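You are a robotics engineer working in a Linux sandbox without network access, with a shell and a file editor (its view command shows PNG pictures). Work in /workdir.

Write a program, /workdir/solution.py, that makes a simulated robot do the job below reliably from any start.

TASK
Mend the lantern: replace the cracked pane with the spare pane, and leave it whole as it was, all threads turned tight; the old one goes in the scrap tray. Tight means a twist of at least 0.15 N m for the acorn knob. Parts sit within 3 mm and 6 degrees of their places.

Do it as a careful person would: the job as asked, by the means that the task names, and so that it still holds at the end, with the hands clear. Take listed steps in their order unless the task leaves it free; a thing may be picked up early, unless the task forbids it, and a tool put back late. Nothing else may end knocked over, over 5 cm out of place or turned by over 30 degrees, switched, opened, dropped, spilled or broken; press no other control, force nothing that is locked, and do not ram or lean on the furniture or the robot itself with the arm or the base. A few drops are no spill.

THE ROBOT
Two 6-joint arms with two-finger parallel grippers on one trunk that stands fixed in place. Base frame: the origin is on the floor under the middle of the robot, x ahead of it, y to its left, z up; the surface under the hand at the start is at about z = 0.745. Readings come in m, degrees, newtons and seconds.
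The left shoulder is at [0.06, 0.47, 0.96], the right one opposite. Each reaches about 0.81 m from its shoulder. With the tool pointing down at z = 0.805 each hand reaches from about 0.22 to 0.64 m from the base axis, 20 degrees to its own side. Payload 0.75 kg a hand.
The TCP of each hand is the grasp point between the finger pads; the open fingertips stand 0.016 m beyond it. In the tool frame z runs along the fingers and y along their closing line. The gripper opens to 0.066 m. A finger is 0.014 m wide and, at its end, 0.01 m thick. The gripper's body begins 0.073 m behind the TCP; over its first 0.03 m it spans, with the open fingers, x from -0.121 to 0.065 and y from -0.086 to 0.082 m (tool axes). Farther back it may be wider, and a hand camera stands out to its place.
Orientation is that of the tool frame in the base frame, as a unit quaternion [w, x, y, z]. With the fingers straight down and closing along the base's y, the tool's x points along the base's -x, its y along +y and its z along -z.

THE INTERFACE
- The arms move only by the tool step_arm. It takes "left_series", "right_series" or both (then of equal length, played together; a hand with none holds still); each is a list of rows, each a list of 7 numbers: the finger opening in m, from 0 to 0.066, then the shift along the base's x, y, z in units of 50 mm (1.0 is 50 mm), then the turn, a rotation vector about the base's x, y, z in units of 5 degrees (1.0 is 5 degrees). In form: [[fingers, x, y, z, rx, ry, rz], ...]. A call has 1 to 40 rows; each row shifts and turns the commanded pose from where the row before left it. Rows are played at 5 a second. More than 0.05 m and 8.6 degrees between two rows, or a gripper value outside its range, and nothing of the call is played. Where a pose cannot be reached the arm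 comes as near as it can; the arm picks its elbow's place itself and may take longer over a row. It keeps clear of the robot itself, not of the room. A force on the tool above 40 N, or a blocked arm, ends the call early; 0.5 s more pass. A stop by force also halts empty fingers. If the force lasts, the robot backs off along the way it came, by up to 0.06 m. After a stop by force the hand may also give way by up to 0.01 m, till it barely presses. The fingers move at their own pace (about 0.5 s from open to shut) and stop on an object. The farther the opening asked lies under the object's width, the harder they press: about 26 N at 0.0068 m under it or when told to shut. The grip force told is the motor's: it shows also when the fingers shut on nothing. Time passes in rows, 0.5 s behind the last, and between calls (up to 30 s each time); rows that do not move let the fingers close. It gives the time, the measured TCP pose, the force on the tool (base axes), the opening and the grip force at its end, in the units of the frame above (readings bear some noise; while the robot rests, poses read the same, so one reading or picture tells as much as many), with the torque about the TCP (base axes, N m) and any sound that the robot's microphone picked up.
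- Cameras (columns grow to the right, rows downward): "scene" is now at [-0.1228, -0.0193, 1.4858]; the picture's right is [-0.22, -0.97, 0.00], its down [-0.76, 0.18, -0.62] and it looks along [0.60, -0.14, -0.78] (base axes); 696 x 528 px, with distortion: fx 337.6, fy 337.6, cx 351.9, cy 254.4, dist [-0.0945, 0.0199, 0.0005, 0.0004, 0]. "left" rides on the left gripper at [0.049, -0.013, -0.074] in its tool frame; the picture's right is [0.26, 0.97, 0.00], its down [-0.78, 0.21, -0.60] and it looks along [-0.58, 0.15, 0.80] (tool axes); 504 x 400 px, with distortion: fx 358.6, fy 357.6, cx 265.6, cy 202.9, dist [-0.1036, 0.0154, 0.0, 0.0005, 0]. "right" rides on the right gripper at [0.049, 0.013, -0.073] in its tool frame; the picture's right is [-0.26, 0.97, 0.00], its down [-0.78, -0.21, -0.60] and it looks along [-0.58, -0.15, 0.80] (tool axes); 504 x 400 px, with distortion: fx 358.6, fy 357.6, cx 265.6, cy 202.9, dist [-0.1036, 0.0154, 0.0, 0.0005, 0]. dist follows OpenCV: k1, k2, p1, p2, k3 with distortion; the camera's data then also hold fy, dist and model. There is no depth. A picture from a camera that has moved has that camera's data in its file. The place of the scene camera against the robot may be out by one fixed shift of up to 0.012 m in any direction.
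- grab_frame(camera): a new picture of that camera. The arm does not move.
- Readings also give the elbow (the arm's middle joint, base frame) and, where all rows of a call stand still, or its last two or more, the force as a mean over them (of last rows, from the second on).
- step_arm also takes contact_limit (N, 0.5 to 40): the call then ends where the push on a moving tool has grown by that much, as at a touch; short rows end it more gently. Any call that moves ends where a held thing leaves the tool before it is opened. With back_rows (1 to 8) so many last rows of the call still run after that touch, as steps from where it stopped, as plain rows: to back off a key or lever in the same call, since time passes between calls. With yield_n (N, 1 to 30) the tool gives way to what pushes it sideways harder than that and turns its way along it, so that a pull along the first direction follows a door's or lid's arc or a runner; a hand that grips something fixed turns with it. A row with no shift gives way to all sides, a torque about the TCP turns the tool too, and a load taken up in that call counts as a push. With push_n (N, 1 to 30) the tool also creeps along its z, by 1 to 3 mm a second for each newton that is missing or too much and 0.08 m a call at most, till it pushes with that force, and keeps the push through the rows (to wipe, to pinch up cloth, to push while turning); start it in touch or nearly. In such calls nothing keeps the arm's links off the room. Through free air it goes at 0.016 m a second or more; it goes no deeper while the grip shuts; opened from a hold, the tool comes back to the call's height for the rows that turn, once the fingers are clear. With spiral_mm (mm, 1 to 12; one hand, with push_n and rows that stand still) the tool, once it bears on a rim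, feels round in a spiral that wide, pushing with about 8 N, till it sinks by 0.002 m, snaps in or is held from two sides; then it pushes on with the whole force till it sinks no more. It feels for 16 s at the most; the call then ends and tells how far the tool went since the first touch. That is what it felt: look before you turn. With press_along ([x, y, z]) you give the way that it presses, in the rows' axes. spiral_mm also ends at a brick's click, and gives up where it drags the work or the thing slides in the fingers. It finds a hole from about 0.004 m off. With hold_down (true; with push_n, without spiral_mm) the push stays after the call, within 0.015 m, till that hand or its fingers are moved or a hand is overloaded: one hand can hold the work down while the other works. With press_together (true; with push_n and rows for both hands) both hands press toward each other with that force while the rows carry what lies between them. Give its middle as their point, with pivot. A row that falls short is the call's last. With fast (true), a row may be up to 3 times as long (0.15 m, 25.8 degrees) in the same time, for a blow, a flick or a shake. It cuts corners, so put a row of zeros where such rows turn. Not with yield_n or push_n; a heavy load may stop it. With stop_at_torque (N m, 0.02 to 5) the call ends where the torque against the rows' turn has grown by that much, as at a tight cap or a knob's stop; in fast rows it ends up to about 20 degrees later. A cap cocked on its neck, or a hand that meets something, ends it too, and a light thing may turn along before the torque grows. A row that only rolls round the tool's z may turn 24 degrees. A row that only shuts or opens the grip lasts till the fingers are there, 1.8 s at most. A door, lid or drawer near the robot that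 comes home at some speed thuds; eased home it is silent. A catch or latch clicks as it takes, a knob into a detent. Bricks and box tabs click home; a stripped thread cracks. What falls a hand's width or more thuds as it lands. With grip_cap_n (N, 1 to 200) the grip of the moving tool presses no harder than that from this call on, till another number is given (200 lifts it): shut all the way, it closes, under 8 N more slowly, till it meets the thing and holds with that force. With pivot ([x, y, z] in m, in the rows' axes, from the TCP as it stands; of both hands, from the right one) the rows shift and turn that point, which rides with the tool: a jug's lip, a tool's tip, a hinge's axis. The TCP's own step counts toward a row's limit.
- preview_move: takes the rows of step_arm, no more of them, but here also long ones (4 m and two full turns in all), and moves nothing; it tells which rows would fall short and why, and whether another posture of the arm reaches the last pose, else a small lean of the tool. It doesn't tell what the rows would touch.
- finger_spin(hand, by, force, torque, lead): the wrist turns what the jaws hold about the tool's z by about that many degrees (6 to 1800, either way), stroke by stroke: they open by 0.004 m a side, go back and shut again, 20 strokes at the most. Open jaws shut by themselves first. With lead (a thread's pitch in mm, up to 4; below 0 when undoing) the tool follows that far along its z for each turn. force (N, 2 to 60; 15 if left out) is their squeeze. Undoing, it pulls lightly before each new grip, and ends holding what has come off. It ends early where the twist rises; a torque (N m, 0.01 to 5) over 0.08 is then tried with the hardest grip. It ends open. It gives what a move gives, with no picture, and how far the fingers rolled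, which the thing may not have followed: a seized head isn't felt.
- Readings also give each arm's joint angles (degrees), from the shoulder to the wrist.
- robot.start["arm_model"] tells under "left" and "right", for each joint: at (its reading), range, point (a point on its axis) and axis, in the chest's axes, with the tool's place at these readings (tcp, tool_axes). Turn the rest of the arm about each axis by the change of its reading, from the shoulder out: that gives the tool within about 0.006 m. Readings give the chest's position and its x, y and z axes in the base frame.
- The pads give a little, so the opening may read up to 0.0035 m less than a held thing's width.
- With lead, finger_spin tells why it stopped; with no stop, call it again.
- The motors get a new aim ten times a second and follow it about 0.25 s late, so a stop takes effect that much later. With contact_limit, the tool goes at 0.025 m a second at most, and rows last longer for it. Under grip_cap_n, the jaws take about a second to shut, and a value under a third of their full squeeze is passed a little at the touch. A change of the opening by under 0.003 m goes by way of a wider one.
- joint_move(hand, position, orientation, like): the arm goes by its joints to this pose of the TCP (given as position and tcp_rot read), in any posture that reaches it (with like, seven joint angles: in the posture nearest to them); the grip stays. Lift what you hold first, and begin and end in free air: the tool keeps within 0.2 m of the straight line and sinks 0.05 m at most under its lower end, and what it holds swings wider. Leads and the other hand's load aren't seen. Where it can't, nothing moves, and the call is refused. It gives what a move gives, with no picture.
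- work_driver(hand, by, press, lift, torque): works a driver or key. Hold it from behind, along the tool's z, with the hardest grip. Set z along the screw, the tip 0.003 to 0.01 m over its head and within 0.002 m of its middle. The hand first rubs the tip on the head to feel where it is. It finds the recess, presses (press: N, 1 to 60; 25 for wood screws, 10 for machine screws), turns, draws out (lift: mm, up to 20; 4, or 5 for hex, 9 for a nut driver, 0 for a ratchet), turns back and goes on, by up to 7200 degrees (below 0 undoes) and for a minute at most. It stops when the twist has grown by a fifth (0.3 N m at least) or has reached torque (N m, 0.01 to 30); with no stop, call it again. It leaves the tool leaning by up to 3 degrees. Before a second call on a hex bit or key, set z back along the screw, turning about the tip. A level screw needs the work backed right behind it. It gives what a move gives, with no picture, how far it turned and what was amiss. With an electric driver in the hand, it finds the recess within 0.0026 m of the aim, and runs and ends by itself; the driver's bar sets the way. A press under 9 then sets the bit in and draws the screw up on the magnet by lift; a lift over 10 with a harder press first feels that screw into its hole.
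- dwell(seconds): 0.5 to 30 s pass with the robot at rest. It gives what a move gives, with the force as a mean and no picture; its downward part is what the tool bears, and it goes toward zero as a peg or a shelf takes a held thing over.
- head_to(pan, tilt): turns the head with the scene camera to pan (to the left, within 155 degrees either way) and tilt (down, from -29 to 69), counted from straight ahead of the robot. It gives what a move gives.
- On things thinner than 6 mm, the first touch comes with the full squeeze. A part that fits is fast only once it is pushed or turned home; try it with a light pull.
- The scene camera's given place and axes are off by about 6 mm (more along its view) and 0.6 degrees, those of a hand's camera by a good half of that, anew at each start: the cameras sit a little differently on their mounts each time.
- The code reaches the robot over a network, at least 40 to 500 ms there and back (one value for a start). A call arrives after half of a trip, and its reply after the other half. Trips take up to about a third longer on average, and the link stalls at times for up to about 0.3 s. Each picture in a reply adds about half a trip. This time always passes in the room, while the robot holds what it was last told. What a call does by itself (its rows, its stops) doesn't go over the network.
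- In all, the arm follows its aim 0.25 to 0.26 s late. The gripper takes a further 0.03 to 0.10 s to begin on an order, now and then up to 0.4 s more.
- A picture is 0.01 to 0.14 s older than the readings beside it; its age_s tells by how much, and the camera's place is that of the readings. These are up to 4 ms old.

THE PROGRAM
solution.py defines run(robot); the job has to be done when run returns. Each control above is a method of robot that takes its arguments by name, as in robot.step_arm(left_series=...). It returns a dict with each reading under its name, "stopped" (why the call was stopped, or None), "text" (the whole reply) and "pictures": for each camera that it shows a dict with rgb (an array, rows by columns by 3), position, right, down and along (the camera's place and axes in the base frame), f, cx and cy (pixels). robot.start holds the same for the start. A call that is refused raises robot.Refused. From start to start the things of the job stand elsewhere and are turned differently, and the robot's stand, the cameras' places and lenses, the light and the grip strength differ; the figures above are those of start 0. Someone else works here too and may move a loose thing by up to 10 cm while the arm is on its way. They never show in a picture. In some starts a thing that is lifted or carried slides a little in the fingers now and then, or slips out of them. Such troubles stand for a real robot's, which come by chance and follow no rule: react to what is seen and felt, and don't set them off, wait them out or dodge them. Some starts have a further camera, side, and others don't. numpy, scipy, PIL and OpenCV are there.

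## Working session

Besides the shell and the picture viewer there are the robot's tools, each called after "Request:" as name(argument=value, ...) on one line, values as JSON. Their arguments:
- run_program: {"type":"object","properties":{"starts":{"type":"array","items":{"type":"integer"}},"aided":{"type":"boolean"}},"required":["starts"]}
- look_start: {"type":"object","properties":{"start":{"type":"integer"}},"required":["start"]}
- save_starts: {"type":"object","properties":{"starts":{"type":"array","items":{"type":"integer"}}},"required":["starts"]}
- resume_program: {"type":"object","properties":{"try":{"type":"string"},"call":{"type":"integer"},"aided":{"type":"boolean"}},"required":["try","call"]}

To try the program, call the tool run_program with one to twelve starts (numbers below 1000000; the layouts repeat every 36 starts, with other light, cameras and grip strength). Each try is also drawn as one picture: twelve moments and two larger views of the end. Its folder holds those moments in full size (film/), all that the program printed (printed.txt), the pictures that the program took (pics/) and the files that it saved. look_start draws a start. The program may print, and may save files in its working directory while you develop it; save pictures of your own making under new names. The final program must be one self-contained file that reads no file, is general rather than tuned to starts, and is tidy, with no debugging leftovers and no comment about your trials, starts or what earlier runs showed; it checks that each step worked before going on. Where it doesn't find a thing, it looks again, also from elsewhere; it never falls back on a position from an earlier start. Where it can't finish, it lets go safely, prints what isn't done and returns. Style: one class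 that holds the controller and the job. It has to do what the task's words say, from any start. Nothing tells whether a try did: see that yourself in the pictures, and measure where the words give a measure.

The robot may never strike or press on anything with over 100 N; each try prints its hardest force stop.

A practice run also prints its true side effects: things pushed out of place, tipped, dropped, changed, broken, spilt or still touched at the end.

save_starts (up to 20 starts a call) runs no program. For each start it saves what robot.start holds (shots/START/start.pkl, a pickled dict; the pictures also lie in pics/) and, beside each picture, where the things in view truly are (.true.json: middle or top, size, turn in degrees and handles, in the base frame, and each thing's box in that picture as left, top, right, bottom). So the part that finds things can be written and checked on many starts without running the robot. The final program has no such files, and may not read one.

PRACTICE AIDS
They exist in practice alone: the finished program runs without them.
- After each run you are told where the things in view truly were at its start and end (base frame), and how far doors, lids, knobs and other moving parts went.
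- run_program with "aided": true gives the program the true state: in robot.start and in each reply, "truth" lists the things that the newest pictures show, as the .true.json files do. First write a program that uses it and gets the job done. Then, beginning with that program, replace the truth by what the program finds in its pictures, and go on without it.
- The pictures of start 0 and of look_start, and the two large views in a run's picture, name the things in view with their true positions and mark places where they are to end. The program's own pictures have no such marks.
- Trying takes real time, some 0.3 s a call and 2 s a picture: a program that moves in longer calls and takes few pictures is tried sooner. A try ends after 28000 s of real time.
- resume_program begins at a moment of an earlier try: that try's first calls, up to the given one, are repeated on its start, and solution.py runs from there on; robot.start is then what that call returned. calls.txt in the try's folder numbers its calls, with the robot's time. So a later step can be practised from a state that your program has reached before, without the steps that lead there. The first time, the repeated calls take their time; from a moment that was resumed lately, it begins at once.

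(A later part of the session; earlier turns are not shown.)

View /workdir/dev/a.png

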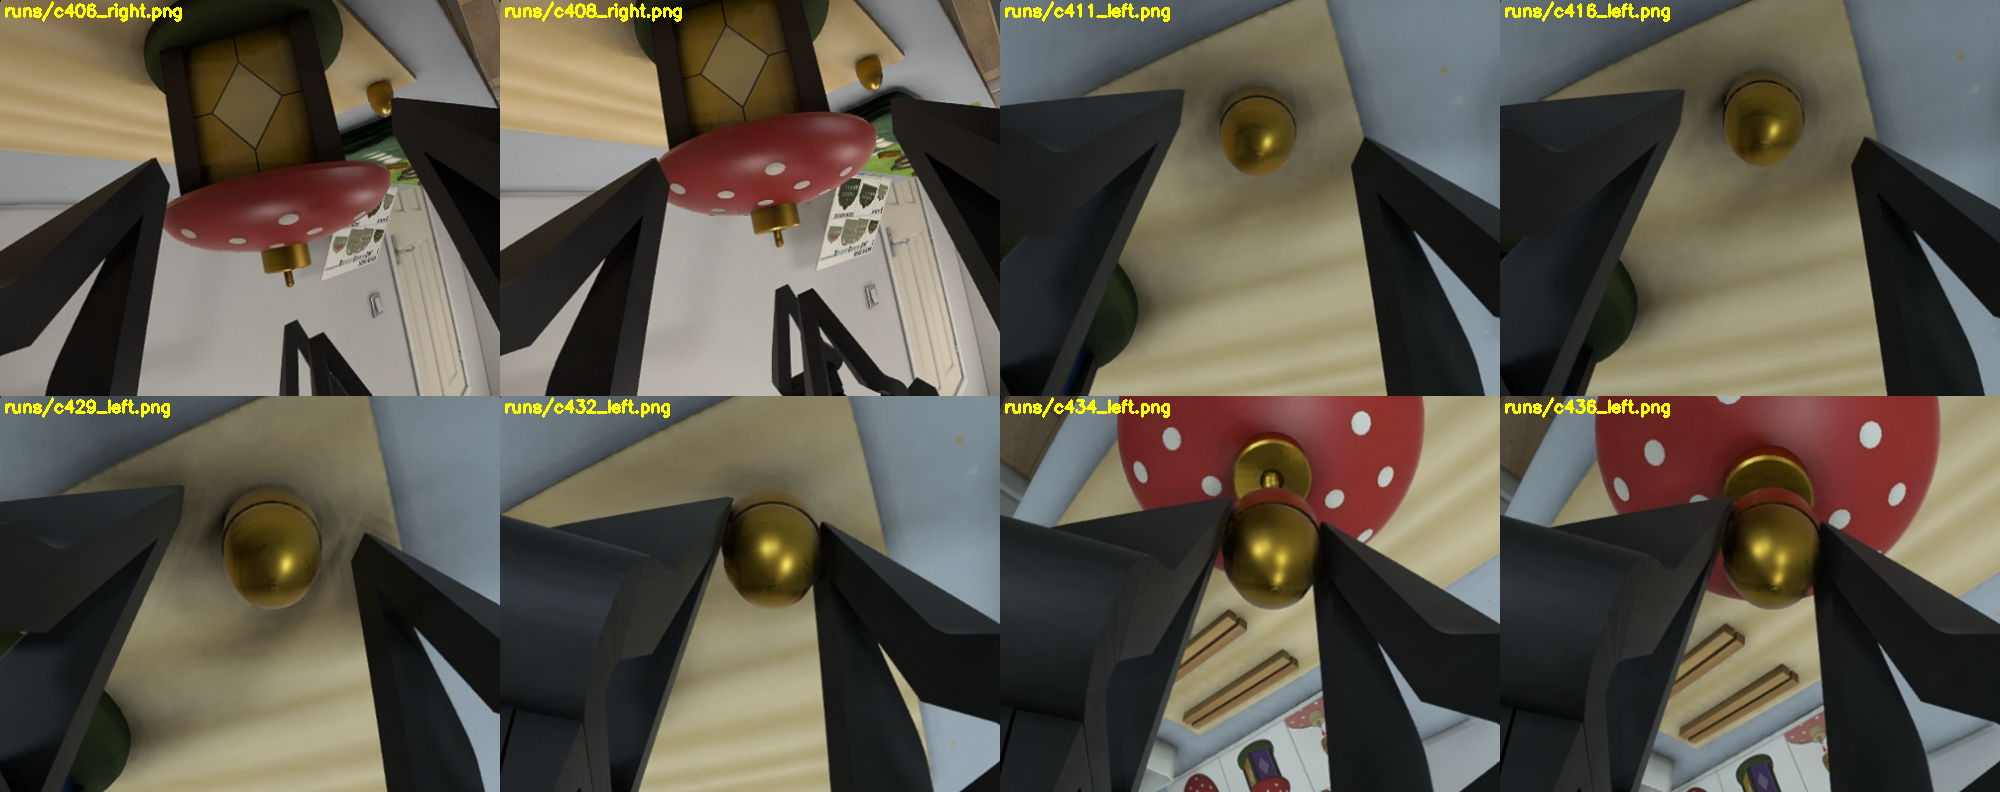

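```bash
cd /workdir; ls; ls dev; wc -l dev/sol.py; sed -n 1,420p dev/sol.py
```

```text
dev
pics
runs
shots
solution.py
start0
__pycache__
a.png
b.png
ba0.py
ba1.pkl
ba1.py
ba2.py
core.py
crop.py
dots1.npy
err.py
err1.pkl
err19.pkl
err2.py
err26.pkl
err3.pkl
err3.py
err4.py
err5.py
fing.py
fing2.py
h.py
hdr.py
id1.py
load.py
maps.py
plot.py
proxy.py
roof.py
sheet.py
sol.py
sol_v1.py
stub_full.py
t1.py
t10.py
t11.py
t12.py
t13.py
t14.py
t15.py
t16.py
t17.py
t18.py
t19.py
t2.py
t20.py
t21.py
t22.py
t23.py
t24.py
t25.py
t3.py
t4.py
t5.py
t6.py
t7.py
t8.py
t9.py
tab.py
tr
tt
v.py
1122 dev/sol.py
import itertools
from types import SimpleNamespace

import cv2
import numpy as np
from scipy.ndimage import gaussian_filter1d
from scipy.optimize import least_squares
from scipy.spatial import ConvexHull
from scipy.spatial.transform import Rotation

HANDS = ("left", "right")
OPEN = 0.066
BOARD_Z = 0.754
CLEAR_Z = 0.99
UP = np.array([0.0, 0.0, 1.0])
MM_DEG = np.r_[[0.001] * 3, [np.pi / 180] * 3]
JOINTS = [0, 1, 3, 4, 5, 6]
WRIST = 0.2
FULL_STRETCH = 0.598
EASY_STRETCH = 0.587
SLACK = np.radians([0.15, 0.7, 0.25, 0.2, 0.2, 0.2])
SAG = np.array([0, 0.041, 0.023, 0.05, 0.025, 0])
STIFFNESS = np.array([43, 265, 227, 10.4, 37, 10.4])
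HAND_BALLS = np.array([[0, -0.06, -0.095, 0.028], [0, 0.06, -0.095, 0.028], [0, 0, -0.1, 0.035], [0, 0, -0.16, 0.04], [-0.05, 0, -0.11, 0.025],
                       [-0.095, 0, -0.12, 0.03], [0.049, 0, -0.085, 0.02], [0, -0.035, -0.045, 0.022], [0, 0.035, -0.045, 0.022]])

DOT_RADII = np.array([27.13, 31.98, 35.19, 38.23, 40.86, 43.35, 45.82, 47.99, 50.28, 52.44, 54.45, 56.61, 58.50, 60.40, 62.42, 64.21]) / 1000
DOT_HEIGHTS = np.array([140.35, 139.57, 138.78, 138.09, 137.45, 136.59, 135.95, 135.11, 134.25, 133.50, 132.45, 131.58, 130.56, 129.36, 128.33, 126.93]) / 1000
DOT_TURN = 2.4
DOTS = np.c_[DOT_RADII * np.cos(DOT_TURN * np.arange(16)), DOT_RADII * np.sin(DOT_TURN * np.arange(16)), DOT_HEIGHTS]


def unit(v):
    return np.asarray(v, float) / np.linalg.norm(v, axis=-1, keepdims=True)


def rot(vector):
    return cv2.Rodrigues(np.array(vector, float))[0]


def rotvec(matrix):
    return Rotation.from_matrix(matrix[:3, :3]).as_rotvec()


def pose(position=(0, 0, 0), axes=None):
    T = np.eye(4)
    T[:3, 3] = position
    if axes is not None:
        T[:3, :3] = axes
    return T


def shift(x=0.0, y=0.0, z=0.0):
    return pose((x, y, z))


def turn(x=0.0, y=0.0, z=0.0):
    return pose(axes=rot(np.radians([x, y, z])))


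def inv(T):
    return pose(-T[:3, :3].T @ T[:3, 3], T[:3, :3].T)


def apply(T, points):
    return np.asarray(points, float) @ T[:3, :3].T + T[:3, 3]


def gap(target, T):
    return np.r_[target[:3, 3] - T[:3, 3], rotvec(target[:3, :3] @ T[:3, :3].T)]


def nudge(T, step):
    return pose(T[:3, 3] + step[:3], rot(step[3:]) @ T[:3, :3])


def heading(v):
    return np.degrees(np.arctan2(v[1], v[0]))


def wrap(degrees):
    return (degrees + 180) % 360 - 180


def square(matrix):
    u, _, vt = np.linalg.svd(np.array(matrix, float))
    return u @ vt


def tool_pose(position, azimuth, lean=0.0, roll=0.0):
    return pose(position) @ turn(z=azimuth) @ turn(x=180) @ turn(y=-lean) @ turn(x=roll)


def forward(arm, q):
    T, axes, points = np.eye(4), [], []
    for axis, point, angle in zip(arm.axes, arm.points, q - arm.at):
        axes.append(T[:3, :3] @ axis)
        points.append(apply(T, point))
        R = rot(axis * angle)
        T = T @ pose(point - R @ point, R)
    T = T @ arm.tool
    return T, np.r_[np.cross(axes, T[:3, 3] - np.array(points)).T, np.transpose(axes)]


def inverse(arm, target, q):
    q = np.array(q, float)
    for _ in range(50):
        T, jacobian = forward(arm, q)
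        error = gap(target, T)
        if np.linalg.norm(error) < 1e-6:
            break
        step = np.linalg.solve(jacobian.T @ jacobian + 1e-6 * np.eye(6), jacobian.T @ error)
        q += step * min(1, 0.25 / max(abs(step).max(), 1e-9))
    return q


def project(view, points):
    p = np.atleast_2d(points)
    depth = np.maximum(p[:, 2], 1e-3)
    x, y = p[:, 0] / depth, p[:, 1] / depth
    k1, k2, p1, p2, k3 = view.dist
    r = x * x + y * y
    c = np.minimum(r, 2.0)
    f = 1 + k1 * c + k2 * c * c + k3 * c ** 3
    return np.c_[x * f + 2 * p1 * x * y + p2 * (r + 2 * x * x), y * f + p1 * (r + 2 * y * y) + 2 * p2 * x * y] * view.focal + view.centre


def rays(view, pixels):
    pixels = np.atleast_2d(pixels)
    ray = np.c_[(pixels - view.centre) / view.focal, np.ones(len(pixels))]
    for _ in range(10):
        ray[:, :2] += (pixels - project(view, ray)) / view.focal
    return ray


def sample(image, xy):
    return cv2.remap(image.astype(np.float32, copy=False), np.clip(xy, -1e4, 1e4).astype(np.float32), None, cv2.INTER_LINEAR, borderMode=cv2.BORDER_REPLICATE)


def outline(view, T, points, tangents):
    pixels = project(view, apply(T, points))
    along = unit(project(view, apply(T, points + 1e-4 * tangents)) - pixels + 1e-12)
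    return pixels, np.c_[along[:, 1], -along[:, 0]]


def find_edges(image, pixels, normals, reach):
    steps = np.arange(-reach - 2, reach + 2.01, 0.25)
    profile = sample(image, pixels[:, None] + normals[:, None] * steps[None, :, None])
    rise, steps = profile[:, 8:] - profile[:, :-8], steps[4:-4]
    peak = rise.argmax(1)
    weight = np.clip(rise - 0.5 * rise.max(1, keepdims=True), 1e-9, None) * (abs(np.arange(len(steps)) - peak[:, None]) <= 5)
    return pixels + normals * (weight @ steps / weight.sum(1))[:, None], rise.max(1)


def red_mask(rgb, ratio=1.7):
    r, g, b = (cv2.GaussianBlur(rgb, (0, 0), 0.8).astype(float) + 3).transpose(2, 0, 1)
    return (r > ratio * g) & (r > (ratio - 0.1) * b) & (r > 45) & (g < (0.5 + 0.5 * ratio) * b + 4)


def white_dots(rgb):
    found = []
    for ratio in (1.7, 1.45, 1.28):
        count, labels, stats, _ = cv2.connectedComponentsWithStats((~red_mask(rgb, ratio)).astype(np.uint8), connectivity=4)
        for i in range(1, count):
            x, y, w, h, area = stats[i]
            if not 6 <= area <= 2500 or area < 0.4 * w * h or x == 0 or y == 0 or x + w == rgb.shape[1] or y + h == rgb.shape[0]:
                continue
            x0, y0 = max(x - 4, 0), max(y - 4, 0)
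            window = np.s_[y0:y + h + 4, x0:x + w + 4]
            spot, patch = (labels[window] == i), rgb[window].astype(float)
            wide = cv2.dilate(spot.astype(np.uint8), np.ones((3, 3))) > 0
            ring = (cv2.dilate(spot.astype(np.uint8), np.ones((7, 7))) > 0) & ~wide
            high, low = np.percentile(patch[spot, 1], 80), np.median(patch[ring, 1])
            if high < 1.5 * low + 1 or np.median(patch[spot, 2]) < 0.6 * np.median(patch[spot, 0]):
                continue
            weight = np.clip((patch[wide, 1] - low) / (high - low) * 2 - 0.6, 0, 1)
            rows, columns = np.nonzero(wide)
            dot = [x0 + weight @ columns / weight.sum(), y0 + weight @ rows / weight.sum(), weight.sum()]
            if all(np.hypot(dot[0] - other[0], dot[1] - other[1]) > 0.7 * max(w, h) for other in found):
                found.append(dot)
    return np.array(found).reshape(-1, 3)


def fit_dots(seen, T, tolerance):
    def pairs(T, limit):
        c = apply(T, DOTS)
        distance = np.linalg.norm((c[:, :2] / c[:, 2:])[:, None] - seen[None], axis=2)
        mine = np.nonzero((distance.min(1) < limit) & (distance.argmin(0)[distance.argmin(1)] == np.arange(16)))[0]
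        return mine, distance.argmin(1)[mine], distance.min(1)[mine]

    for limit in (4, 2, 1, 1):
        mine, theirs, _ = pairs(T, limit * tolerance)
        if len(mine) < 5:
            return 0.0, T
        _, r, t = cv2.solvePnP(DOTS[mine], seen[theirs], np.eye(3), None, rotvec(T).reshape(3, 1), T[:3, 3:].copy(), True)
        T = pose(t.ravel(), rot(r.ravel()))
    return (1 - pairs(T, tolerance)[2] / tolerance).sum(), T


def find_roof(view, plausible):
    spots = white_dots(view.rgb)
    if len(spots) < 5:
        return None
    seen = rays(view, spots[:, :2])[:, :2].copy()
    tolerance = 1.0 / view.focal[0]
    apart = np.linalg.norm(DOTS[:, None] - DOTS[None], axis=2)
    triples = [[a, b, c] for a, b, c in itertools.permutations(range(16), 3)
               if max(apart[a, b], apart[a, c]) < 0.045 and np.cross(DOTS[b] - DOTS[a], DOTS[c] - DOTS[a])[2] > 0]
    best = (4.4, None)
    for a in np.argsort(-spots[:, 2])[:6]:
        nearest = np.argsort(np.linalg.norm(seen - seen[a], axis=1))[1:4]
        b, c = min(itertools.permutations(nearest, 2), key=lambda pair: np.linalg.det(seen[list(pair)] - seen[a]))
        for triple in triples:
            _, rs, ts = cv2.solveP3P(DOTS[triple], seen[[a, b, c]], np.eye(3), None, cv2.SOLVEPNP_AP3P)
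            for r, t in zip(rs, ts):
                if np.isfinite(r).all() and np.isfinite(t).all():
                    T = pose(t.ravel(), rot(r.ravel()))
                    if plausible(view.pose @ T):
                        best = max(best, fit_dots(seen, T, tolerance), key=lambda fit: fit[0])
        if best[0] > max(6, 0.8 * min(len(spots), 16)):
            break
    if best[1] is None or not plausible(view.pose @ best[1]):
        return None
    return best[1]


def track_roof(view, guess, tilt=0.02):
    spots = white_dots(view.rgb)
    centre = apply(inv(view.pose) @ guess, [0, 0, 0.125])
    on_roof = np.linalg.norm(np.cross(unit(rays(view, spots[:, :2])), centre), axis=1) < 0.08
    spots = spots[on_roof & (spots[:, 2] > (0.002 * view.focal[0] / np.linalg.norm(centre)) ** 2), :2]
    if len(spots) < 3:
        return None
    spread = np.array([0.005, 0.005, 0.01, tilt, tilt, 0.3])
    middle = shift(z=0.135)

    def placed(step):
        return nudge(guess @ middle, step) @ inv(middle)

    def misfit(step):
        offsets = spots[:, None] - project(view, apply(inv(view.pose) @ placed(step), DOTS))[None]
        nearest = np.linalg.norm(offsets, axis=2).argmin(1)
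        return np.r_[offsets[np.arange(len(spots)), nearest].ravel() / 0.7, step / spread]

    fits = []
    for rise, yaw in itertools.product((0, -0.012, 0.012), (0, -0.25, 0.25)):
        rough = least_squares(misfit, np.array([0, 0, rise, 0, 0, yaw]), x_scale=spread, loss="cauchy", f_scale=15, max_nfev=15)
        fits.append(least_squares(misfit, rough.x, x_scale=spread, loss="cauchy", f_scale=2, max_nfev=15))
    fit = min(fits, key=lambda fit: fit.cost)
    good = np.linalg.norm(fit.fun[:-6].reshape(-1, 2), axis=1) < 2.5
    return placed(fit.x) if good.sum() >= max(3, 0.7 * len(spots)) else None


def solid(points, colour, weight=1.0):
    points = np.array(points, float) / 1000
    return SimpleNamespace(points=points, planes=np.unique(ConvexHull(points).equations.round(7), axis=0), colour=np.array(colour), weight=weight)


def block(x, y, z, colour, weight=1.0):
    return solid(list(itertools.product(x, y, z)), colour, weight)


def lathe(profile, colour, weight=1.0):
    angles = np.radians(np.arange(0, 360, 10))
    return solid([(r * np.cos(a), r * np.sin(a), z) for r, z in profile for a in angles], colour, weight)


PURPLE, YELLOW, BLUE, GREEN, RED = (0.5, 0.85, 0.35), (0.15, -1.3, 0.6), (-0.7, 0.5, 0.45), (-0.8, -0.5, 0.45), (1.0, -0.1, 0.3)
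MOSS, BARK, BRASS, SLATE, WOOD = (-0.1, -0.35, 0.2), (0.13, -0.1, 0.17), (0.35, -1.2, 0.6), (0.0, 0.0, 0.13), (0.15, -0.3, 0.14)
FRAME = [block(x, y, (14, 108), BARK) for x in ((-45.5, -32.3), (32.3, 45.5)) for y in ((-45.5, -32.3), (32.3, 45.5))]
FRAME += [block((37.3, 40.3), (-35, 35), (14, 106), YELLOW, 0.2), block((-40.3, -37.3), (-35, 35), (14, 106), BLUE, 0.2), block((-35, 35), (37.3, 40.3), (14, 106), GREEN, 0.2)]
FRAME += [lathe([(68, 0), (68, 14)], MOSS, 0.5), lathe([(3.5, 75), (3.5, 157), (2, 169)], BRASS, 0.3)]
PANE = [block((-35, 35), (-1.5, 1.5), (-46, 46), PURPLE)]
RACKED_PANE = [block((-35, 35), (-1.5, 1.5), (-32, 46), PURPLE)]
SLOT = shift(0, -0.0389, 0.06)
MOUTH = shift(0, -0.0389, 0.108)
PANE_HOLD = tool_pose((0, 0, 0.042), 0, 30)
ROOF_MIDDLE = (0, 0, 0.135)
ROOF_RIM = 0.108
KNOB_SEAT = 0.158
KNOB_WAIST = 0.019
KNOB = [lathe([(11.5, 0), (13, 4), (12.5, 14), (11.5, 22), (8, 28), (2, 33)], BRASS)]
ROOF = [lathe([(75, 108), (72, 120), (58, 131), (30, 140), (15, 158)], RED)]
TRAY = [block((-75, 75), (-62.5, 62.5), (0, 18), SLATE)]


def likeness(rgb, colour):
    light = np.log(np.asarray(rgb, np.float32) + 10)
    return np.exp(-0.5 * ((light[..., 0] - light[..., 1] - colour[0]) ** 2 + (light[..., 2] - light[..., 1] - colour[1]) ** 2) / colour[2] ** 2)


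def hidden(eye, points, body):
    height = body.planes[:, :3] @ eye + body.planes[:, 3]
    rate = (points - eye) @ body.planes[:, :3].T
    crossing = -height / np.where(abs(rate) < 1e-12, 1e-12, rate)
    enter, leave = np.where(rate < 0, crossing, 0).max(1), np.where(rate >= 0, crossing, 1).min(1)
    return (np.minimum(leave, 1) - enter) * np.linalg.norm(points - eye, axis=1) > 0.0005


def silhouette(view, solids, T, blockers=()):
    seen = inv(view.pose) @ T
    found = []
    for body in solids:
        corners = apply(seen, body.points)
        flat = (corners[:, :2] / np.maximum(corners[:, 2:], 0.005)).astype(np.float32)
        loop = body.points[cv2.convexHull(flat, returnPoints=False).ravel()]
        sides = np.roll(loop, -1, 0) - loop
        ends = np.cumsum(np.linalg.norm(sides, axis=1))
        marks = np.arange(0.001, ends[-1], min(0.003, ends[-1] / 70))
        side = np.searchsorted(ends, marks)
        points = loop[side] + sides[side] - unit(sides[side]) * (ends[side] - marks)[:, None]
        found.append(np.c_[points, unit(sides[side]), np.tile([*body.colour, body.weight], (len(marks), 1))])
    found = np.vstack(found)
    local = apply(seen, found[:, :3])
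    pixels = project(view, local)
    keep = (local[:, 2] > 0.5 * np.linalg.norm(local, axis=1)) & (pixels > 4).all(1) & (pixels < np.array(view.rgb.shape[1::-1]) - 5).all(1)
    for bodies, placed in ((solids, T), *blockers):
        for body in bodies:
            keep &= ~hidden(apply(inv(placed), view.pose[:3, 3]), apply(inv(placed) @ T, found[:, :3]), body)
    return found[keep]


def scan_edges(view, solids, T, reach, blockers):
    found = silhouette(view, solids, T, blockers)
    if not len(found):
        return np.zeros((0, 6)), *np.zeros((2, 0, 4 * reach + 1)), np.zeros(0)
    seen = inv(view.pose) @ T
    pixels, normals = outline(view, seen, found[:, :3], found[:, 3:6])
    moved = [project(view, apply(seen @ nudge(np.eye(4), step), found[:, :3])) for step in 1e-5 * np.eye(6)]
    slopes = np.einsum("knj,nj->nk", np.array(moved) - pixels, normals) / 1e-5
    line = pixels[:, None] + normals[:, None] * np.arange(-reach - 2.5, reach + 2.6, 0.5)[None, :, None]
    colours = sum(sample(view.rgb, line + side * normals[:, None, ::-1] * [1, -1]) for side in (-1, 0, 1)) / 3
    rise = np.linalg.norm(colours[:, 7:-3] - colours[:, 3:-7], axis=2)
    contrast = rise / (np.linalg.norm(colours[:, 5:-5], axis=2) + 50)
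    like = likeness(colours, found[:, 6:9].T[..., None])
    return slopes, rise, contrast / (contrast + 0.12) * np.sqrt(like[:, :-10]) * np.clip(0.3 + like[:, :-10] - like[:, 10:], 0, 1), found[:, 9]


def fit_solids(views, solids, guess, spread, blockers=(), search=True):
    spread = np.array(spread) * MM_DEG
    dice = np.random.default_rng(0)
    total = np.zeros(6)

    def scan(reach):
        T = guess @ nudge(np.eye(4), total)
        return [np.concatenate(part) for part in zip(*(scan_edges(view, solids, T, reach, blockers) for view in views))]

    for share in (1.0, 0.3) if search else ():
        slopes, _, merit, _ = scan(40)
        if len(slopes) < 10:
            return guess, 0.0
        best = np.zeros(6)
        for scale in share * np.array([1.2, 0.6, 0.3, 0.15]):
            smooth = gaussian_filter1d(merit, max(0.4 * scale * np.median(np.linalg.norm(slopes * spread, axis=1)), 0.7), axis=1)
            tries = best + scale * spread * np.r_[np.zeros((1, 6)), dice.normal(size=(1200, 6))]
            index = np.clip(np.rint(2 * slopes @ tries.T).astype(int) + 80, 0, 160)
            best = tries[(np.take_along_axis(smooth, index, 1).mean(0) - 0.002 * (((total + tries) / spread) ** 2).sum(1)).argmax()]
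        total = total + best
    for reach in (4, 3, 3):
        slopes, rise, merit, weights = scan(reach)
        if len(slopes) < 10:
            return guess, 0.0
        steps = np.arange(-reach, reach + 0.1, 0.5)
        peak = (merit * rise * np.exp(-0.5 * (steps / reach) ** 2)).argmax(1)
        near = abs(steps - steps[peak][:, None]) <= 1.5
        mass = np.clip(rise - 0.6 * (rise * near).max(1, keepdims=True), 1e-9, None) * near
        offsets, merit = mass @ steps / mass.sum(1), (merit * near).max(1)
        step = np.zeros(6)
        for softness in (2, 1, 0.7, 0.5, 0.5):
            trust = weights * np.clip(3 * merit - 0.3, 0, 1) / (1 + ((slopes @ step - offsets) / softness) ** 2)
            step = np.linalg.solve(slopes.T * trust @ slopes + np.diag(spread ** -2), slopes.T * trust @ offsets - total / spread ** 2)
        total = total + step
    return guess @ nudge(np.eye(4), total), np.mean((abs(slopes @ step - offsets) < 1.3) & (merit > 0.2))


def search_solid(views, body, places, match=None):
    extent, centre = np.ptp(body.points, axis=0), body.points.mean(0)
    angles = np.radians(np.arange(0, 360, 15))
    spokes = np.insert(np.c_[np.cos(angles), np.sin(angles)], extent.argmin(), 0, axis=1) * extent
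    spokes /= (spokes @ body.planes[:, :3].T / -(body.planes[:, :3] @ centre + body.planes[:, 3])).max(1, keepdims=True)
    probes = centre + np.vstack([0.4 * spokes, 0.8 * spokes, 1.3 * spokes])
    points = np.einsum("pij,nj->pni", places[:, :3, :3], probes) + places[:, None, :3, 3]
    score = 0
    for view in views:
        image = np.pad(match(view.rgb) if match else likeness(view.rgb, body.colour), 1)
        like = sample(image, project(view, apply(inv(view.pose), points.reshape(-1, 3))).reshape(len(places), -1, 2) + 1)
        score += (like[:, :48].mean(1) - like[:, 48:].mean(1)) / len(views)
    return places[score.argmax()], score.max()


def grid(xs, ys, z, yaws):
    places = np.array([[turn(z=yaw) for yaw in yaws]] * (len(xs) * len(ys)))
    places[:, :, :3, 3] = np.array(list(itertools.product(xs, ys, [z])))[:, None]
    return places.reshape(-1, 4, 4)


def shade(rgb):
    grey = rgb.mean(2) + 1
    return grey / np.percentile(np.append(grey[likeness(rgb, WOOD) > 0.7], 150), 85)


def tray_likeness(rgb):
    return likeness(rgb, SLATE) * np.exp(-0.5 * (np.log(shade(rgb) / 0.46) / 0.35) ** 4)


def board_likeness(rgb):
    return likeness(rgb, WOOD) * (shade(rgb) > 0.68)


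def nominal_mount(hand):
    s = 1 if hand == "left" else -1
    axes = [[0.2558 * s, 0.9667, 0.0005 * s], [-0.7749, 0.2054 * s, -0.5977], [-0.5779, 0.1527 * s, 0.8017]]
    return pose((0.0487, -0.0128 * s, -0.0732), square(np.transpose(axes)))


FINGER_EDGES = [((14.6, 15.55, -15.8), (8.2, 2.19, 15.2), 0.0, 0.92, 14),
                ((8.2, -0.1, 15.2), (-1.5, -0.1, 15.2), 0.25, 0.8, 6),
                ((-1.5, -0.1, 15.2), (-18.0, 4.54, -30.8), 0.06, 1.0, 16)]
```

```bash
cd /workdir; sed -n 420,780p dev/sol.py
```

```text
def finger_outline(width, side):
    points, tangents = [], []
    for a, b, first, last, count in FINGER_EDGES:
        a, b = np.array(a) / 1000, np.array(b) / 1000
        points += [(a + t * (b - a) + [0, width / 2, 0]) * [1, side, 1] for t in np.linspace(first, last, count)]
        tangents += [unit(b - a) * [1, side, 1] * -side] * count
    return np.array(points), np.array(tangents)


def fit_mount(view, hand, width):
    bright = view.rgb.max(2).astype(np.float32)
    soft = np.log(cv2.GaussianBlur(bright, (0, 0), 0.6) + 25)
    mount = nominal_mount(hand)
    shifts = np.stack(np.meshgrid(np.arange(-44, 45), np.arange(-44, 45)), -1).reshape(-1, 1, 2)
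    tips = np.array([[0.003, -width / 2, 0.01], [0.003, width / 2, 0.01]])
    wanted = project(view, apply(inv(mount), tips))
    for i, side in enumerate((-1, 1)):
        pixels, normals = outline(view, inv(mount), *finger_outline(width, side))
        outer, inner = (sample(soft, pixels + sign * 2.5 * normals + shifts) for sign in (1, -1))
        wanted[i] += shifts[(np.clip(outer - inner, -0.2, 0.5) - 0.2 * inner).mean(1).argmax(), 0]
    step = np.r_[least_squares(lambda p: (project(view, apply(inv(shift(*p) @ mount), tips)) - wanted).ravel(), np.zeros(3), x_scale=1e-3).x, 0, 0, 0]
    points, tangents = (np.vstack(part) for part in zip(finger_outline(width, -1), finger_outline(width, 1)))
    for reach in (5, 3, 2):
        pixels, normals = outline(view, inv(nudge(mount, step)), points, tangents)
        edges, strength = find_edges(bright, pixels, normals, reach)

        def misfit(step):
            distance = ((project(view, apply(inv(nudge(mount, step)), points)) - edges) * normals).sum(1)
            return np.r_[distance[strength > 15], step[3:] * 60]

        fit = least_squares(misfit, step, loss="cauchy", f_scale=0.4, x_scale=1e-3)
        step = fit.x
    return nudge(mount, step), (abs(fit.fun[:-3]) < 0.6).sum() / len(points)


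def upright(T, pivot, z=BOARD_Z):
    return pose((*apply(T, pivot)[:2], z)) @ turn(z=heading(T[:, 0]))


def apart(a, b):
    return np.linalg.norm(a[..., :2, 3] - b[..., :2, 3], axis=-1)


def tilt(T):
    return np.degrees(np.arccos(min(T[2, 2], 1)))


def map_board(views, lantern, tray):
    cells = grid(np.arange(0.15, 0.75, 0.005), np.arange(-0.45, 0.45, 0.005), BOARD_Z, [0])
    points, shape = cells[:, :3, 3], (len(np.unique(cells[:, 0, 3])), -1)
    wood = 0
    for view in views:
        local = apply(inv(view.pose), points)
        pixels = np.where(local[:, 2:] > 0.5 * np.linalg.norm(local, axis=1, keepdims=True), project(view, local), -9)
        wood = wood + (sample(np.pad(board_likeness(view.rgb), 1), pixels.reshape(*shape, 2) + 1) > 0.5)
    wood = cv2.morphologyEx((wood >= 2).astype(np.uint8), cv2.MORPH_OPEN, np.ones((3, 3)))
    _, labels, stats, _ = cv2.connectedComponentsWithStats(wood, connectivity=4)
    largest = (labels == 1 + stats[1:, cv2.CC_STAT_AREA].argmax()).astype(np.uint8)
    board = cv2.fillConvexPoly(np.zeros_like(wood), cv2.convexHull(cv2.findNonZero(largest)), 1)
    free = (board.ravel() > 0) & ((wood.ravel() > 0) | (apart(cells, lantern) < 0.13)) & (abs(apply(inv(tray), points)[:, :2]) > [0.075, 0.0625]).any(1)
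    free = cv2.morphologyEx(free.reshape(shape).astype(np.uint8), cv2.MORPH_CLOSE, np.ones((3, 3)))
    return cells, 0.005 * cv2.distanceTransform(free, cv2.DIST_L2, 5).ravel(), points[cv2.dilate(board, np.ones((13, 13))).ravel() == 0, :2][::7]


def hand_gap(a, b):
    between = np.linalg.norm(apply(a, HAND_BALLS[:, :3])[:, None] - apply(b, HAND_BALLS[:, :3]), axis=2)
    return (between - HAND_BALLS[:, 3] - HAND_BALLS[:, 3:]).min()


class Setback(Exception):
    """A step did not work; it is worth a new look and another try."""


class LanternMender:
    def __init__(self, robot):
        self.robot = robot
        self.arms = {}
        chest = pose(robot.start["chest position"], square(np.transpose(robot.start["chest axes"])))
        for hand in HANDS:
            model = robot.start["arm_model"][hand]
            self.arms[hand] = SimpleNamespace(
                at=np.radians(model["at"])[JOINTS], limits=np.radians(model["range"])[JOINTS],
                points=apply(chest, np.array(model["point"])[JOINTS]), axes=unit(np.array(model["axis"])[JOINTS]) @ chest[:3, :3].T,
                tool=chest @ pose(model["tcp"], square(np.transpose(model["tool_axes"]))),
                offsets=np.zeros(6), base=np.zeros(3), mount=nominal_mount(hand), mount_quality=0.0, slack=np.zeros(6), opening=OPEN)
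        self.read(robot.start)
        for arm in self.arms.values():
            arm.aim = arm.q
        self.sightings, self.placings = [], []
        self.lantern = self.home = self.tray = self.spare = self.knob = self.roof = None

    def read(self, reply):
        for hand, arm in self.arms.items():
            w, x, y, z = reply[hand + "_tcp_rot"]
            told = pose(reply[hand + "_position"], Rotation.from_quat([x, y, z, w]).as_matrix())
            arm.q = inverse(arm, told, np.radians(reply[hand + "_joint angles"])[JOINTS])
            arm.width = reply[hand + "_grip_width"]
            arm.force = np.array(reply[hand + "_ft_force"])
            arm.twist = np.array(reply[hand + "_ft_torque"]) @ told[:3, 2]
        return reply

    def where(self, hand, q=None):
        arm = self.arms[hand]
        return shift(*arm.base) @ forward(arm, (arm.q if q is None else q) + arm.offsets)[0]

    def to_wrist(self, hand, T):
        arm = self.arms[hand]
        return T[:3, 3] - WRIST * T[:3, 2] - arm.base - arm.points[1]

    def stretch(self, hand, T):
        return np.linalg.norm(self.to_wrist(hand, T))

    def joints_for(self, hand, target, seed):
        arm = self.arms[hand]
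        excess = max(self.stretch(hand, target) - FULL_STRETCH, 0) * unit(self.to_wrist(hand, target))
        return inverse(arm, shift(*(-arm.base - excess)) @ target, seed + arm.offsets) - arm.offsets

    def sag(self, hand, q):
        return SAG * forward(self.arms[hand], q)[1][2]

    def bear(self, hand, force, rest=2):
        arm = self.arms[hand]
        arm.slack = np.zeros(6)
        aim = arm.q + self.sag(hand, arm.q) - force * forward(arm, arm.q)[1][2] / STIFFNESS
        return self.play(hand, np.linspace(arm.aim, aim, 3)[1:], rest=rest)

    def play(self, hand, aims, rest=1, most=8.5, **options):
        arm = self.arms[hand]
        poses = [forward(arm, q)[0] for q in (arm.aim, *aims)]
        rows = []
        for before, after in zip(poses, poses[1:]):
            step = gap(after, before) / np.r_[[0.05] * 3, [np.radians(5)] * 3]
            parts = int(np.ceil(max(np.linalg.norm(step[:3]) / 0.98, np.linalg.norm(step[3:]) * 5 / most, 1e-3)))
            rows += [[float(arm.opening), *map(float, step / parts)]] * parts
        rows += [[float(arm.opening), 0, 0, 0, 0, 0, 0]] * rest
        for first in range(0, len(rows), 40):
            reply = self.read(self.robot.step_arm(**{hand + "_series": rows[first:first + 40]}, **options))
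            if reply["stopped"]:
                arm.aim, arm.slack = arm.q, np.zeros(6)
                if "stop_at_torque" not in options:
                    raise Setback(reply["stopped"])
                return reply["stopped"]
        arm.aim = aims[-1] if len(aims) else arm.aim
        return None

    def move(self, hand, *targets, speed=0.025, spin=7.0, opening=None, **options):
        arm = self.arms[hand]
        if opening is not None:
            arm.opening = opening
        here, q, slack, aims = self.where(hand), arm.q, arm.slack, []
        bias = arm.aim - q - slack - self.sag(hand, q)
        for target in targets:
            step = gap(target, here)
            count = int(np.ceil(max(np.linalg.norm(step[:3]) / speed, np.degrees(np.linalg.norm(step[3:])) / spin, 1e-3)))
            for i in range(1, count + 1):
                ahead = self.joints_for(hand, nudge(here, step * i / count), q)
                slack = np.clip(slack + ahead - q, -SLACK, SLACK)
                q = ahead
                aims.append(q + slack + self.sag(hand, q) + bias)
            here = target
        self.play(hand, aims, **options)
        arm.slack = np.clip(q + slack - arm.q, -SLACK, SLACK)

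    def travel(self, hand, target, height=CLEAR_Z, **options):
        here = self.where(hand)
        stations = [shift(z=max(height - T[2, 3], 0)) @ T for T in (here, target)]
        self.move(hand, *stations, target, **options)

    def park(self, hand):
        point = (0.3, 0.33 if hand == "left" else -0.33, 1.04)
        self.travel(hand, tool_pose(point, self.facing(hand, point)), opening=OPEN)

    def spin(self, hand, angle, speed=16.0, **options):
        arm = self.arms[hand]
        end = np.r_[arm.aim[:5], np.radians(angle)]
        count = int(np.ceil(np.degrees(abs(end[5] - arm.aim[5])) / speed + 1e-6))
        return self.play(hand, np.linspace(arm.aim, end, count + 1)[1:], most=23, **options)

    def sync(self, hand):
        arm = self.arms[hand]
        T = shift(z=0.02) @ forward(arm, arm.q)[0]
        q = inverse(arm, T, arm.q)
        x, y, z, w = Rotation.from_matrix(T[:3, :3]).as_quat()
        self.read(self.robot.joint_move(hand=hand, position=T[:3, 3].tolist(), orientation=[w, x, y, z], like=np.degrees(np.insert(q, 2, 0)).tolist()))
        arm.aim, arm.slack = q, np.zeros(6)

    def edge(self, hand, error, weights, lever):
        arm = self.arms[hand]
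        jacobian = forward(arm, arm.q + arm.offsets)[1]
        jacobian[:3] += np.cross(jacobian[3:].T, lever).T
        misses = weights @ error
        effort = np.diag(1 / np.radians([5, 0.4, 5, 0.8, 5, 5]))
        step = 0.7 * np.linalg.lstsq(np.r_[weights @ jacobian, effort], np.r_[misses * (abs(misses) > 0.9), np.zeros(6)], rcond=None)[0]
        slack, wanted = np.clip(arm.slack + step * [0, 0.5, 0, 0, 0, 0], -SLACK, SLACK), arm.q + step
        self.play(hand, [arm.aim + step + slack - arm.slack])
        arm.slack = np.clip(wanted + slack - arm.q, -SLACK, SLACK)

    def align(self, hand, target, hold, limits, tries=12):
        weights = np.kron(np.eye(2), turn(z=-heading(target[:, 0]))[:3, :3]) / (np.array(limits) * MM_DEG)[:, None]
        for _ in range(tries):
            tool = self.where(hand)
            here = tool @ inv(hold)
            error = gap(target, here)
            if abs(weights @ error).max() < 1:
                return True
            if np.linalg.norm(error[:3]) > 0.012 or np.linalg.norm(error[3:]) > 0.05:
                self.move(hand, target @ hold)
            else:
                self.edge(hand, error, weights, here[:3, 3] - tool[:3, 3])
            if abs(self.arms[hand].force[2]) > 18:
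                self.bear(hand, 0)
                raise Setback("the hand meets something on its way")
        return False

    def settle(self, hand, target, across=0.0008, height=0.0015, angle=1.0, tries=12):
        return self.align(hand, target, np.eye(4), [850 * across, 850 * across, 1000 * height, *[0.8 * angle] * 3], tries)

    def grip(self, hand, opening, rest=2, **options):
        self.arms[hand].opening = opening
        self.play(hand, [], rest=rest, **options)
        return self.arms[hand].width

    def look(self, camera):
        picture = self.robot.grab_frame(camera=camera)["pictures"][camera]
        view = SimpleNamespace(rgb=np.asarray(picture["rgb"]), focal=np.array([picture["f"], picture.get("fy", picture["f"])]),
                               centre=np.array([picture["cx"], picture["cy"]]), dist=np.array(picture.get("dist", np.zeros(5)), float))
        if camera in HANDS:
            arm = self.arms[camera]
            if arm.mount_quality < 0.9 and arm.width > 0.06:
                mount, quality = fit_mount(view, camera, arm.width)
                if quality > max(arm.mount_quality, 0.6):
                    arm.mount, arm.mount_quality = mount, quality
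            view.hand, view.q = camera, arm.q
            view.pose = self.where(camera) @ arm.mount
        else:
            view.pose = pose(picture["position"], square(np.transpose([picture[key] for key in ("right", "down", "along")])))
        return view

    def facing(self, hand, point):
        return heading(self.arms[hand].points[1][:2] - np.asarray(point)[:2])

    def viewpoint(self, hand, point, distance, swing=0.0, lean=0.0, floor=CLEAR_Z):
        for lean in np.arange(lean, 61, 3):
            T = tool_pose((0, 0, 0), self.facing(hand, point) + swing, lean)
            T[:3, 3] = point - apply(T @ self.arms[hand].mount, distance * unit([0, -0.15, 1]))
            T[:3, 3] += max(floor - T[2, 3], 0) / (T @ self.arms[hand].mount)[2, 2] * (T @ self.arms[hand].mount)[:3, 2]
            if self.stretch(hand, T) < EASY_STRETCH:
                break
        return T

    def touch_down(self, hand, force=5.0):
        for _ in range(6):
            before = self.where(hand)[2, 3]
            self.bear(hand, force)
            if before - self.where(hand)[2, 3] < 0.0005:
                if self.arms[hand].force[2] > 2.5:
                    break
                force += 2
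        self.bear(hand, 0)

    def reach(self, hand, places):
        return np.linalg.norm(places[..., :2, 3] - self.arms[hand].points[1][:2], axis=-1)

    def look_at(self, hand, point, distance, swing=0.0, lean=0.0, floor=CLEAR_Z):
        self.travel(hand, self.viewpoint(hand, np.asarray(point), distance, swing, lean, floor))
        return self.look(hand)

    def watch_point(self, hand, point, swing, lean, others):
        for distance in np.arange(0.19, 0.45, 0.01):
            T = self.viewpoint(hand, point, distance, swing, lean, 0.9)
            if min(hand_gap(T, other) for other in others) > 0.03:
                break
        return T

    def clearance(self, tool):
        x, y = self.lantern[:2, 3]
        columns = [[x, y, 0.077, BOARD_Z + 0.135], [x, y, 0.035, BOARD_Z + 0.17]] if self.roof is None else [[x, y, 0.065, BOARD_Z + 0.11], [x, y, 0.01, BOARD_Z + 0.17]]
        if self.spare is not None:
            columns += [[*apply(self.spare, (along, 0, 0))[:2], 0.012, BOARD_Z + 0.092] for along in (-0.025, 0, 0.025)]
        columns = np.vstack([columns, np.c_[self.beyond, np.tile([0, 0.81], (len(self.beyond), 1))]])
        balls = apply(tool, HAND_BALLS[:, :3])[:, None]
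        aside, above = np.linalg.norm(balls[..., :2] - columns[:, :2], axis=2) - columns[:, 2], balls[..., 2] - columns[:, 3]
        return (np.hypot(aside.clip(0), above.clip(0)) - HAND_BALLS[:, 3:]).min()

    def handiest(self, hand, tools):
        def cost(tool):
            q = self.joints_for(hand, tool, self.arms[hand].q)
            cramped = max(0.025 - self.clearance(tool), 0) + max(self.stretch(hand, tool) - 0.575, 0)
            return 30 * cramped + 0.1 * abs(q[5]) + 0.1 * abs(q[3]) + 5 * max(0.5 - q[4], 0) + 5 * max(abs(q[5]) - 2.7, 0) + max(abs(q[3]) - 1.6, 0)

        return min(tools, key=cost)

    def calibrate(self):
        middle = shift(*ROOF_MIDDLE)

        def placed(x):
            return [shift(*step[:2]) @ T @ turn(z=step[2]) for T, step in zip(self.placings, x[18:].reshape(-1, 3))]

        def misfit(x):
            errors, places, faults = [], placed(x), dict(zip(HANDS, x[:18].reshape(2, 9)))
            for view, roof, placing in self.sightings:
                arm, fault = self.arms[view.hand], faults[view.hand]
                seen = shift(*fault[6:]) @ forward(arm, view.q + fault[:6])[0] @ arm.mount @ roof
                errors.append(gap(seen @ middle, places[placing] @ middle) / np.r_[[0.0005] * 3, [0.003] * 3])
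            return np.r_[np.ravel(errors), 0.7 * x[:18] / spread, x[18:] / np.tile([1, 1, 100], len(places))]

        spread = np.tile(np.r_[np.radians([1, 0.7, 0.7, 2.5, 2.5, 2.5]), [0.003] * 3], 2)
        first = np.concatenate([np.r_[arm.offsets, arm.base] for arm in self.arms.values()] + [np.zeros(3 * len(self.placings))])
        fit = least_squares(misfit, first, x_scale=[1e-3] * 18 + [1e-3, 1e-3, 0.1] * len(self.placings), loss="soft_l1", f_scale=2, max_nfev=25)
        for arm, fault in zip(self.arms.values(), fit.x[:18].reshape(2, 9)):
            arm.offsets, arm.base = fault[:6], fault[6:]
        self.placings = placed(fit.x)
        for view, _, _ in self.sightings:
            view.pose = self.where(view.hand, view.q) @ self.arms[view.hand].mount
        return abs(fit.fun[:6 * len(self.sightings)]).reshape(-1, 6).max(1)

    def spot_roof(self, view, z=BOARD_Z):
        return find_roof(view, lambda T: tilt(T) < 15 and abs(T[2, 3] - z) < 0.04)

    def look_around(self, hands=HANDS):
        for camera in ("scene", "side"):
            if camera in self.robot.start["pictures"]:
                yield self.look(camera)
        for hand in hands:
            side = 1 if hand == "left" else -1
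            for x, y in ((0.43, 0.0), (0.43, 0.18 * side), (0.45, -0.12 * side)):
                yield self.look_at(hand, (x, y, 0.8), 0.4, lean=5)
            self.park(hand)

    def find_lantern(self):
        for view in self.look_around():
            roof = self.spot_roof(view)
            if roof is not None:
                self.lantern = upright(view.pose @ roof, ROOF_MIDDLE)
                return
        raise Setback("the lantern was not found")

    def study_lantern(self, viewpoints):
        earlier = len(self.sightings)
        self.placings.append(self.lantern)
        for hand in HANDS:
            for distance, swing, lean in viewpoints:
                view = self.look_at(hand, apply(self.lantern, ROOF_MIDDLE), distance, swing, lean)
                roof = self.spot_roof(view)
                if roof is not None:
                    self.sightings.append((view, roof, len(self.placings) - 1))
                    self.lantern = upright(view.pose @ roof, ROOF_MIDDLE)
            self.park(hand)
        hands = [view.hand for view, _, _ in self.sightings[earlier:]]
        if min(map(hands.count, HANDS)) < len(viewpoints) - 2 or self.calibrate()[earlier:].max() > 6:
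            del self.sightings[earlier:], self.placings[-1]
            raise Setback("the views of the lantern do not agree")
        self.lantern = self.placings[-1]

    def find_tray(self, views):
        places = grid(np.arange(0.24, 0.62, 0.012), np.arange(-0.42, 0.12, 0.012), BOARD_Z, range(0, 180, 15))
        guess, score = search_solid(views, TRAY[0], places[apart(places, self.lantern) > 0.11], tray_likeness)
        tray, quality = max((fit_solids(views, TRAY, guess @ turn(z=yaw), [8, 8, 1, 0.3, 0.3, 6]) for yaw in (0, 90)), key=lambda fit: fit[1])
        return tray if score > 0.3 and quality > 0.45 else None
```

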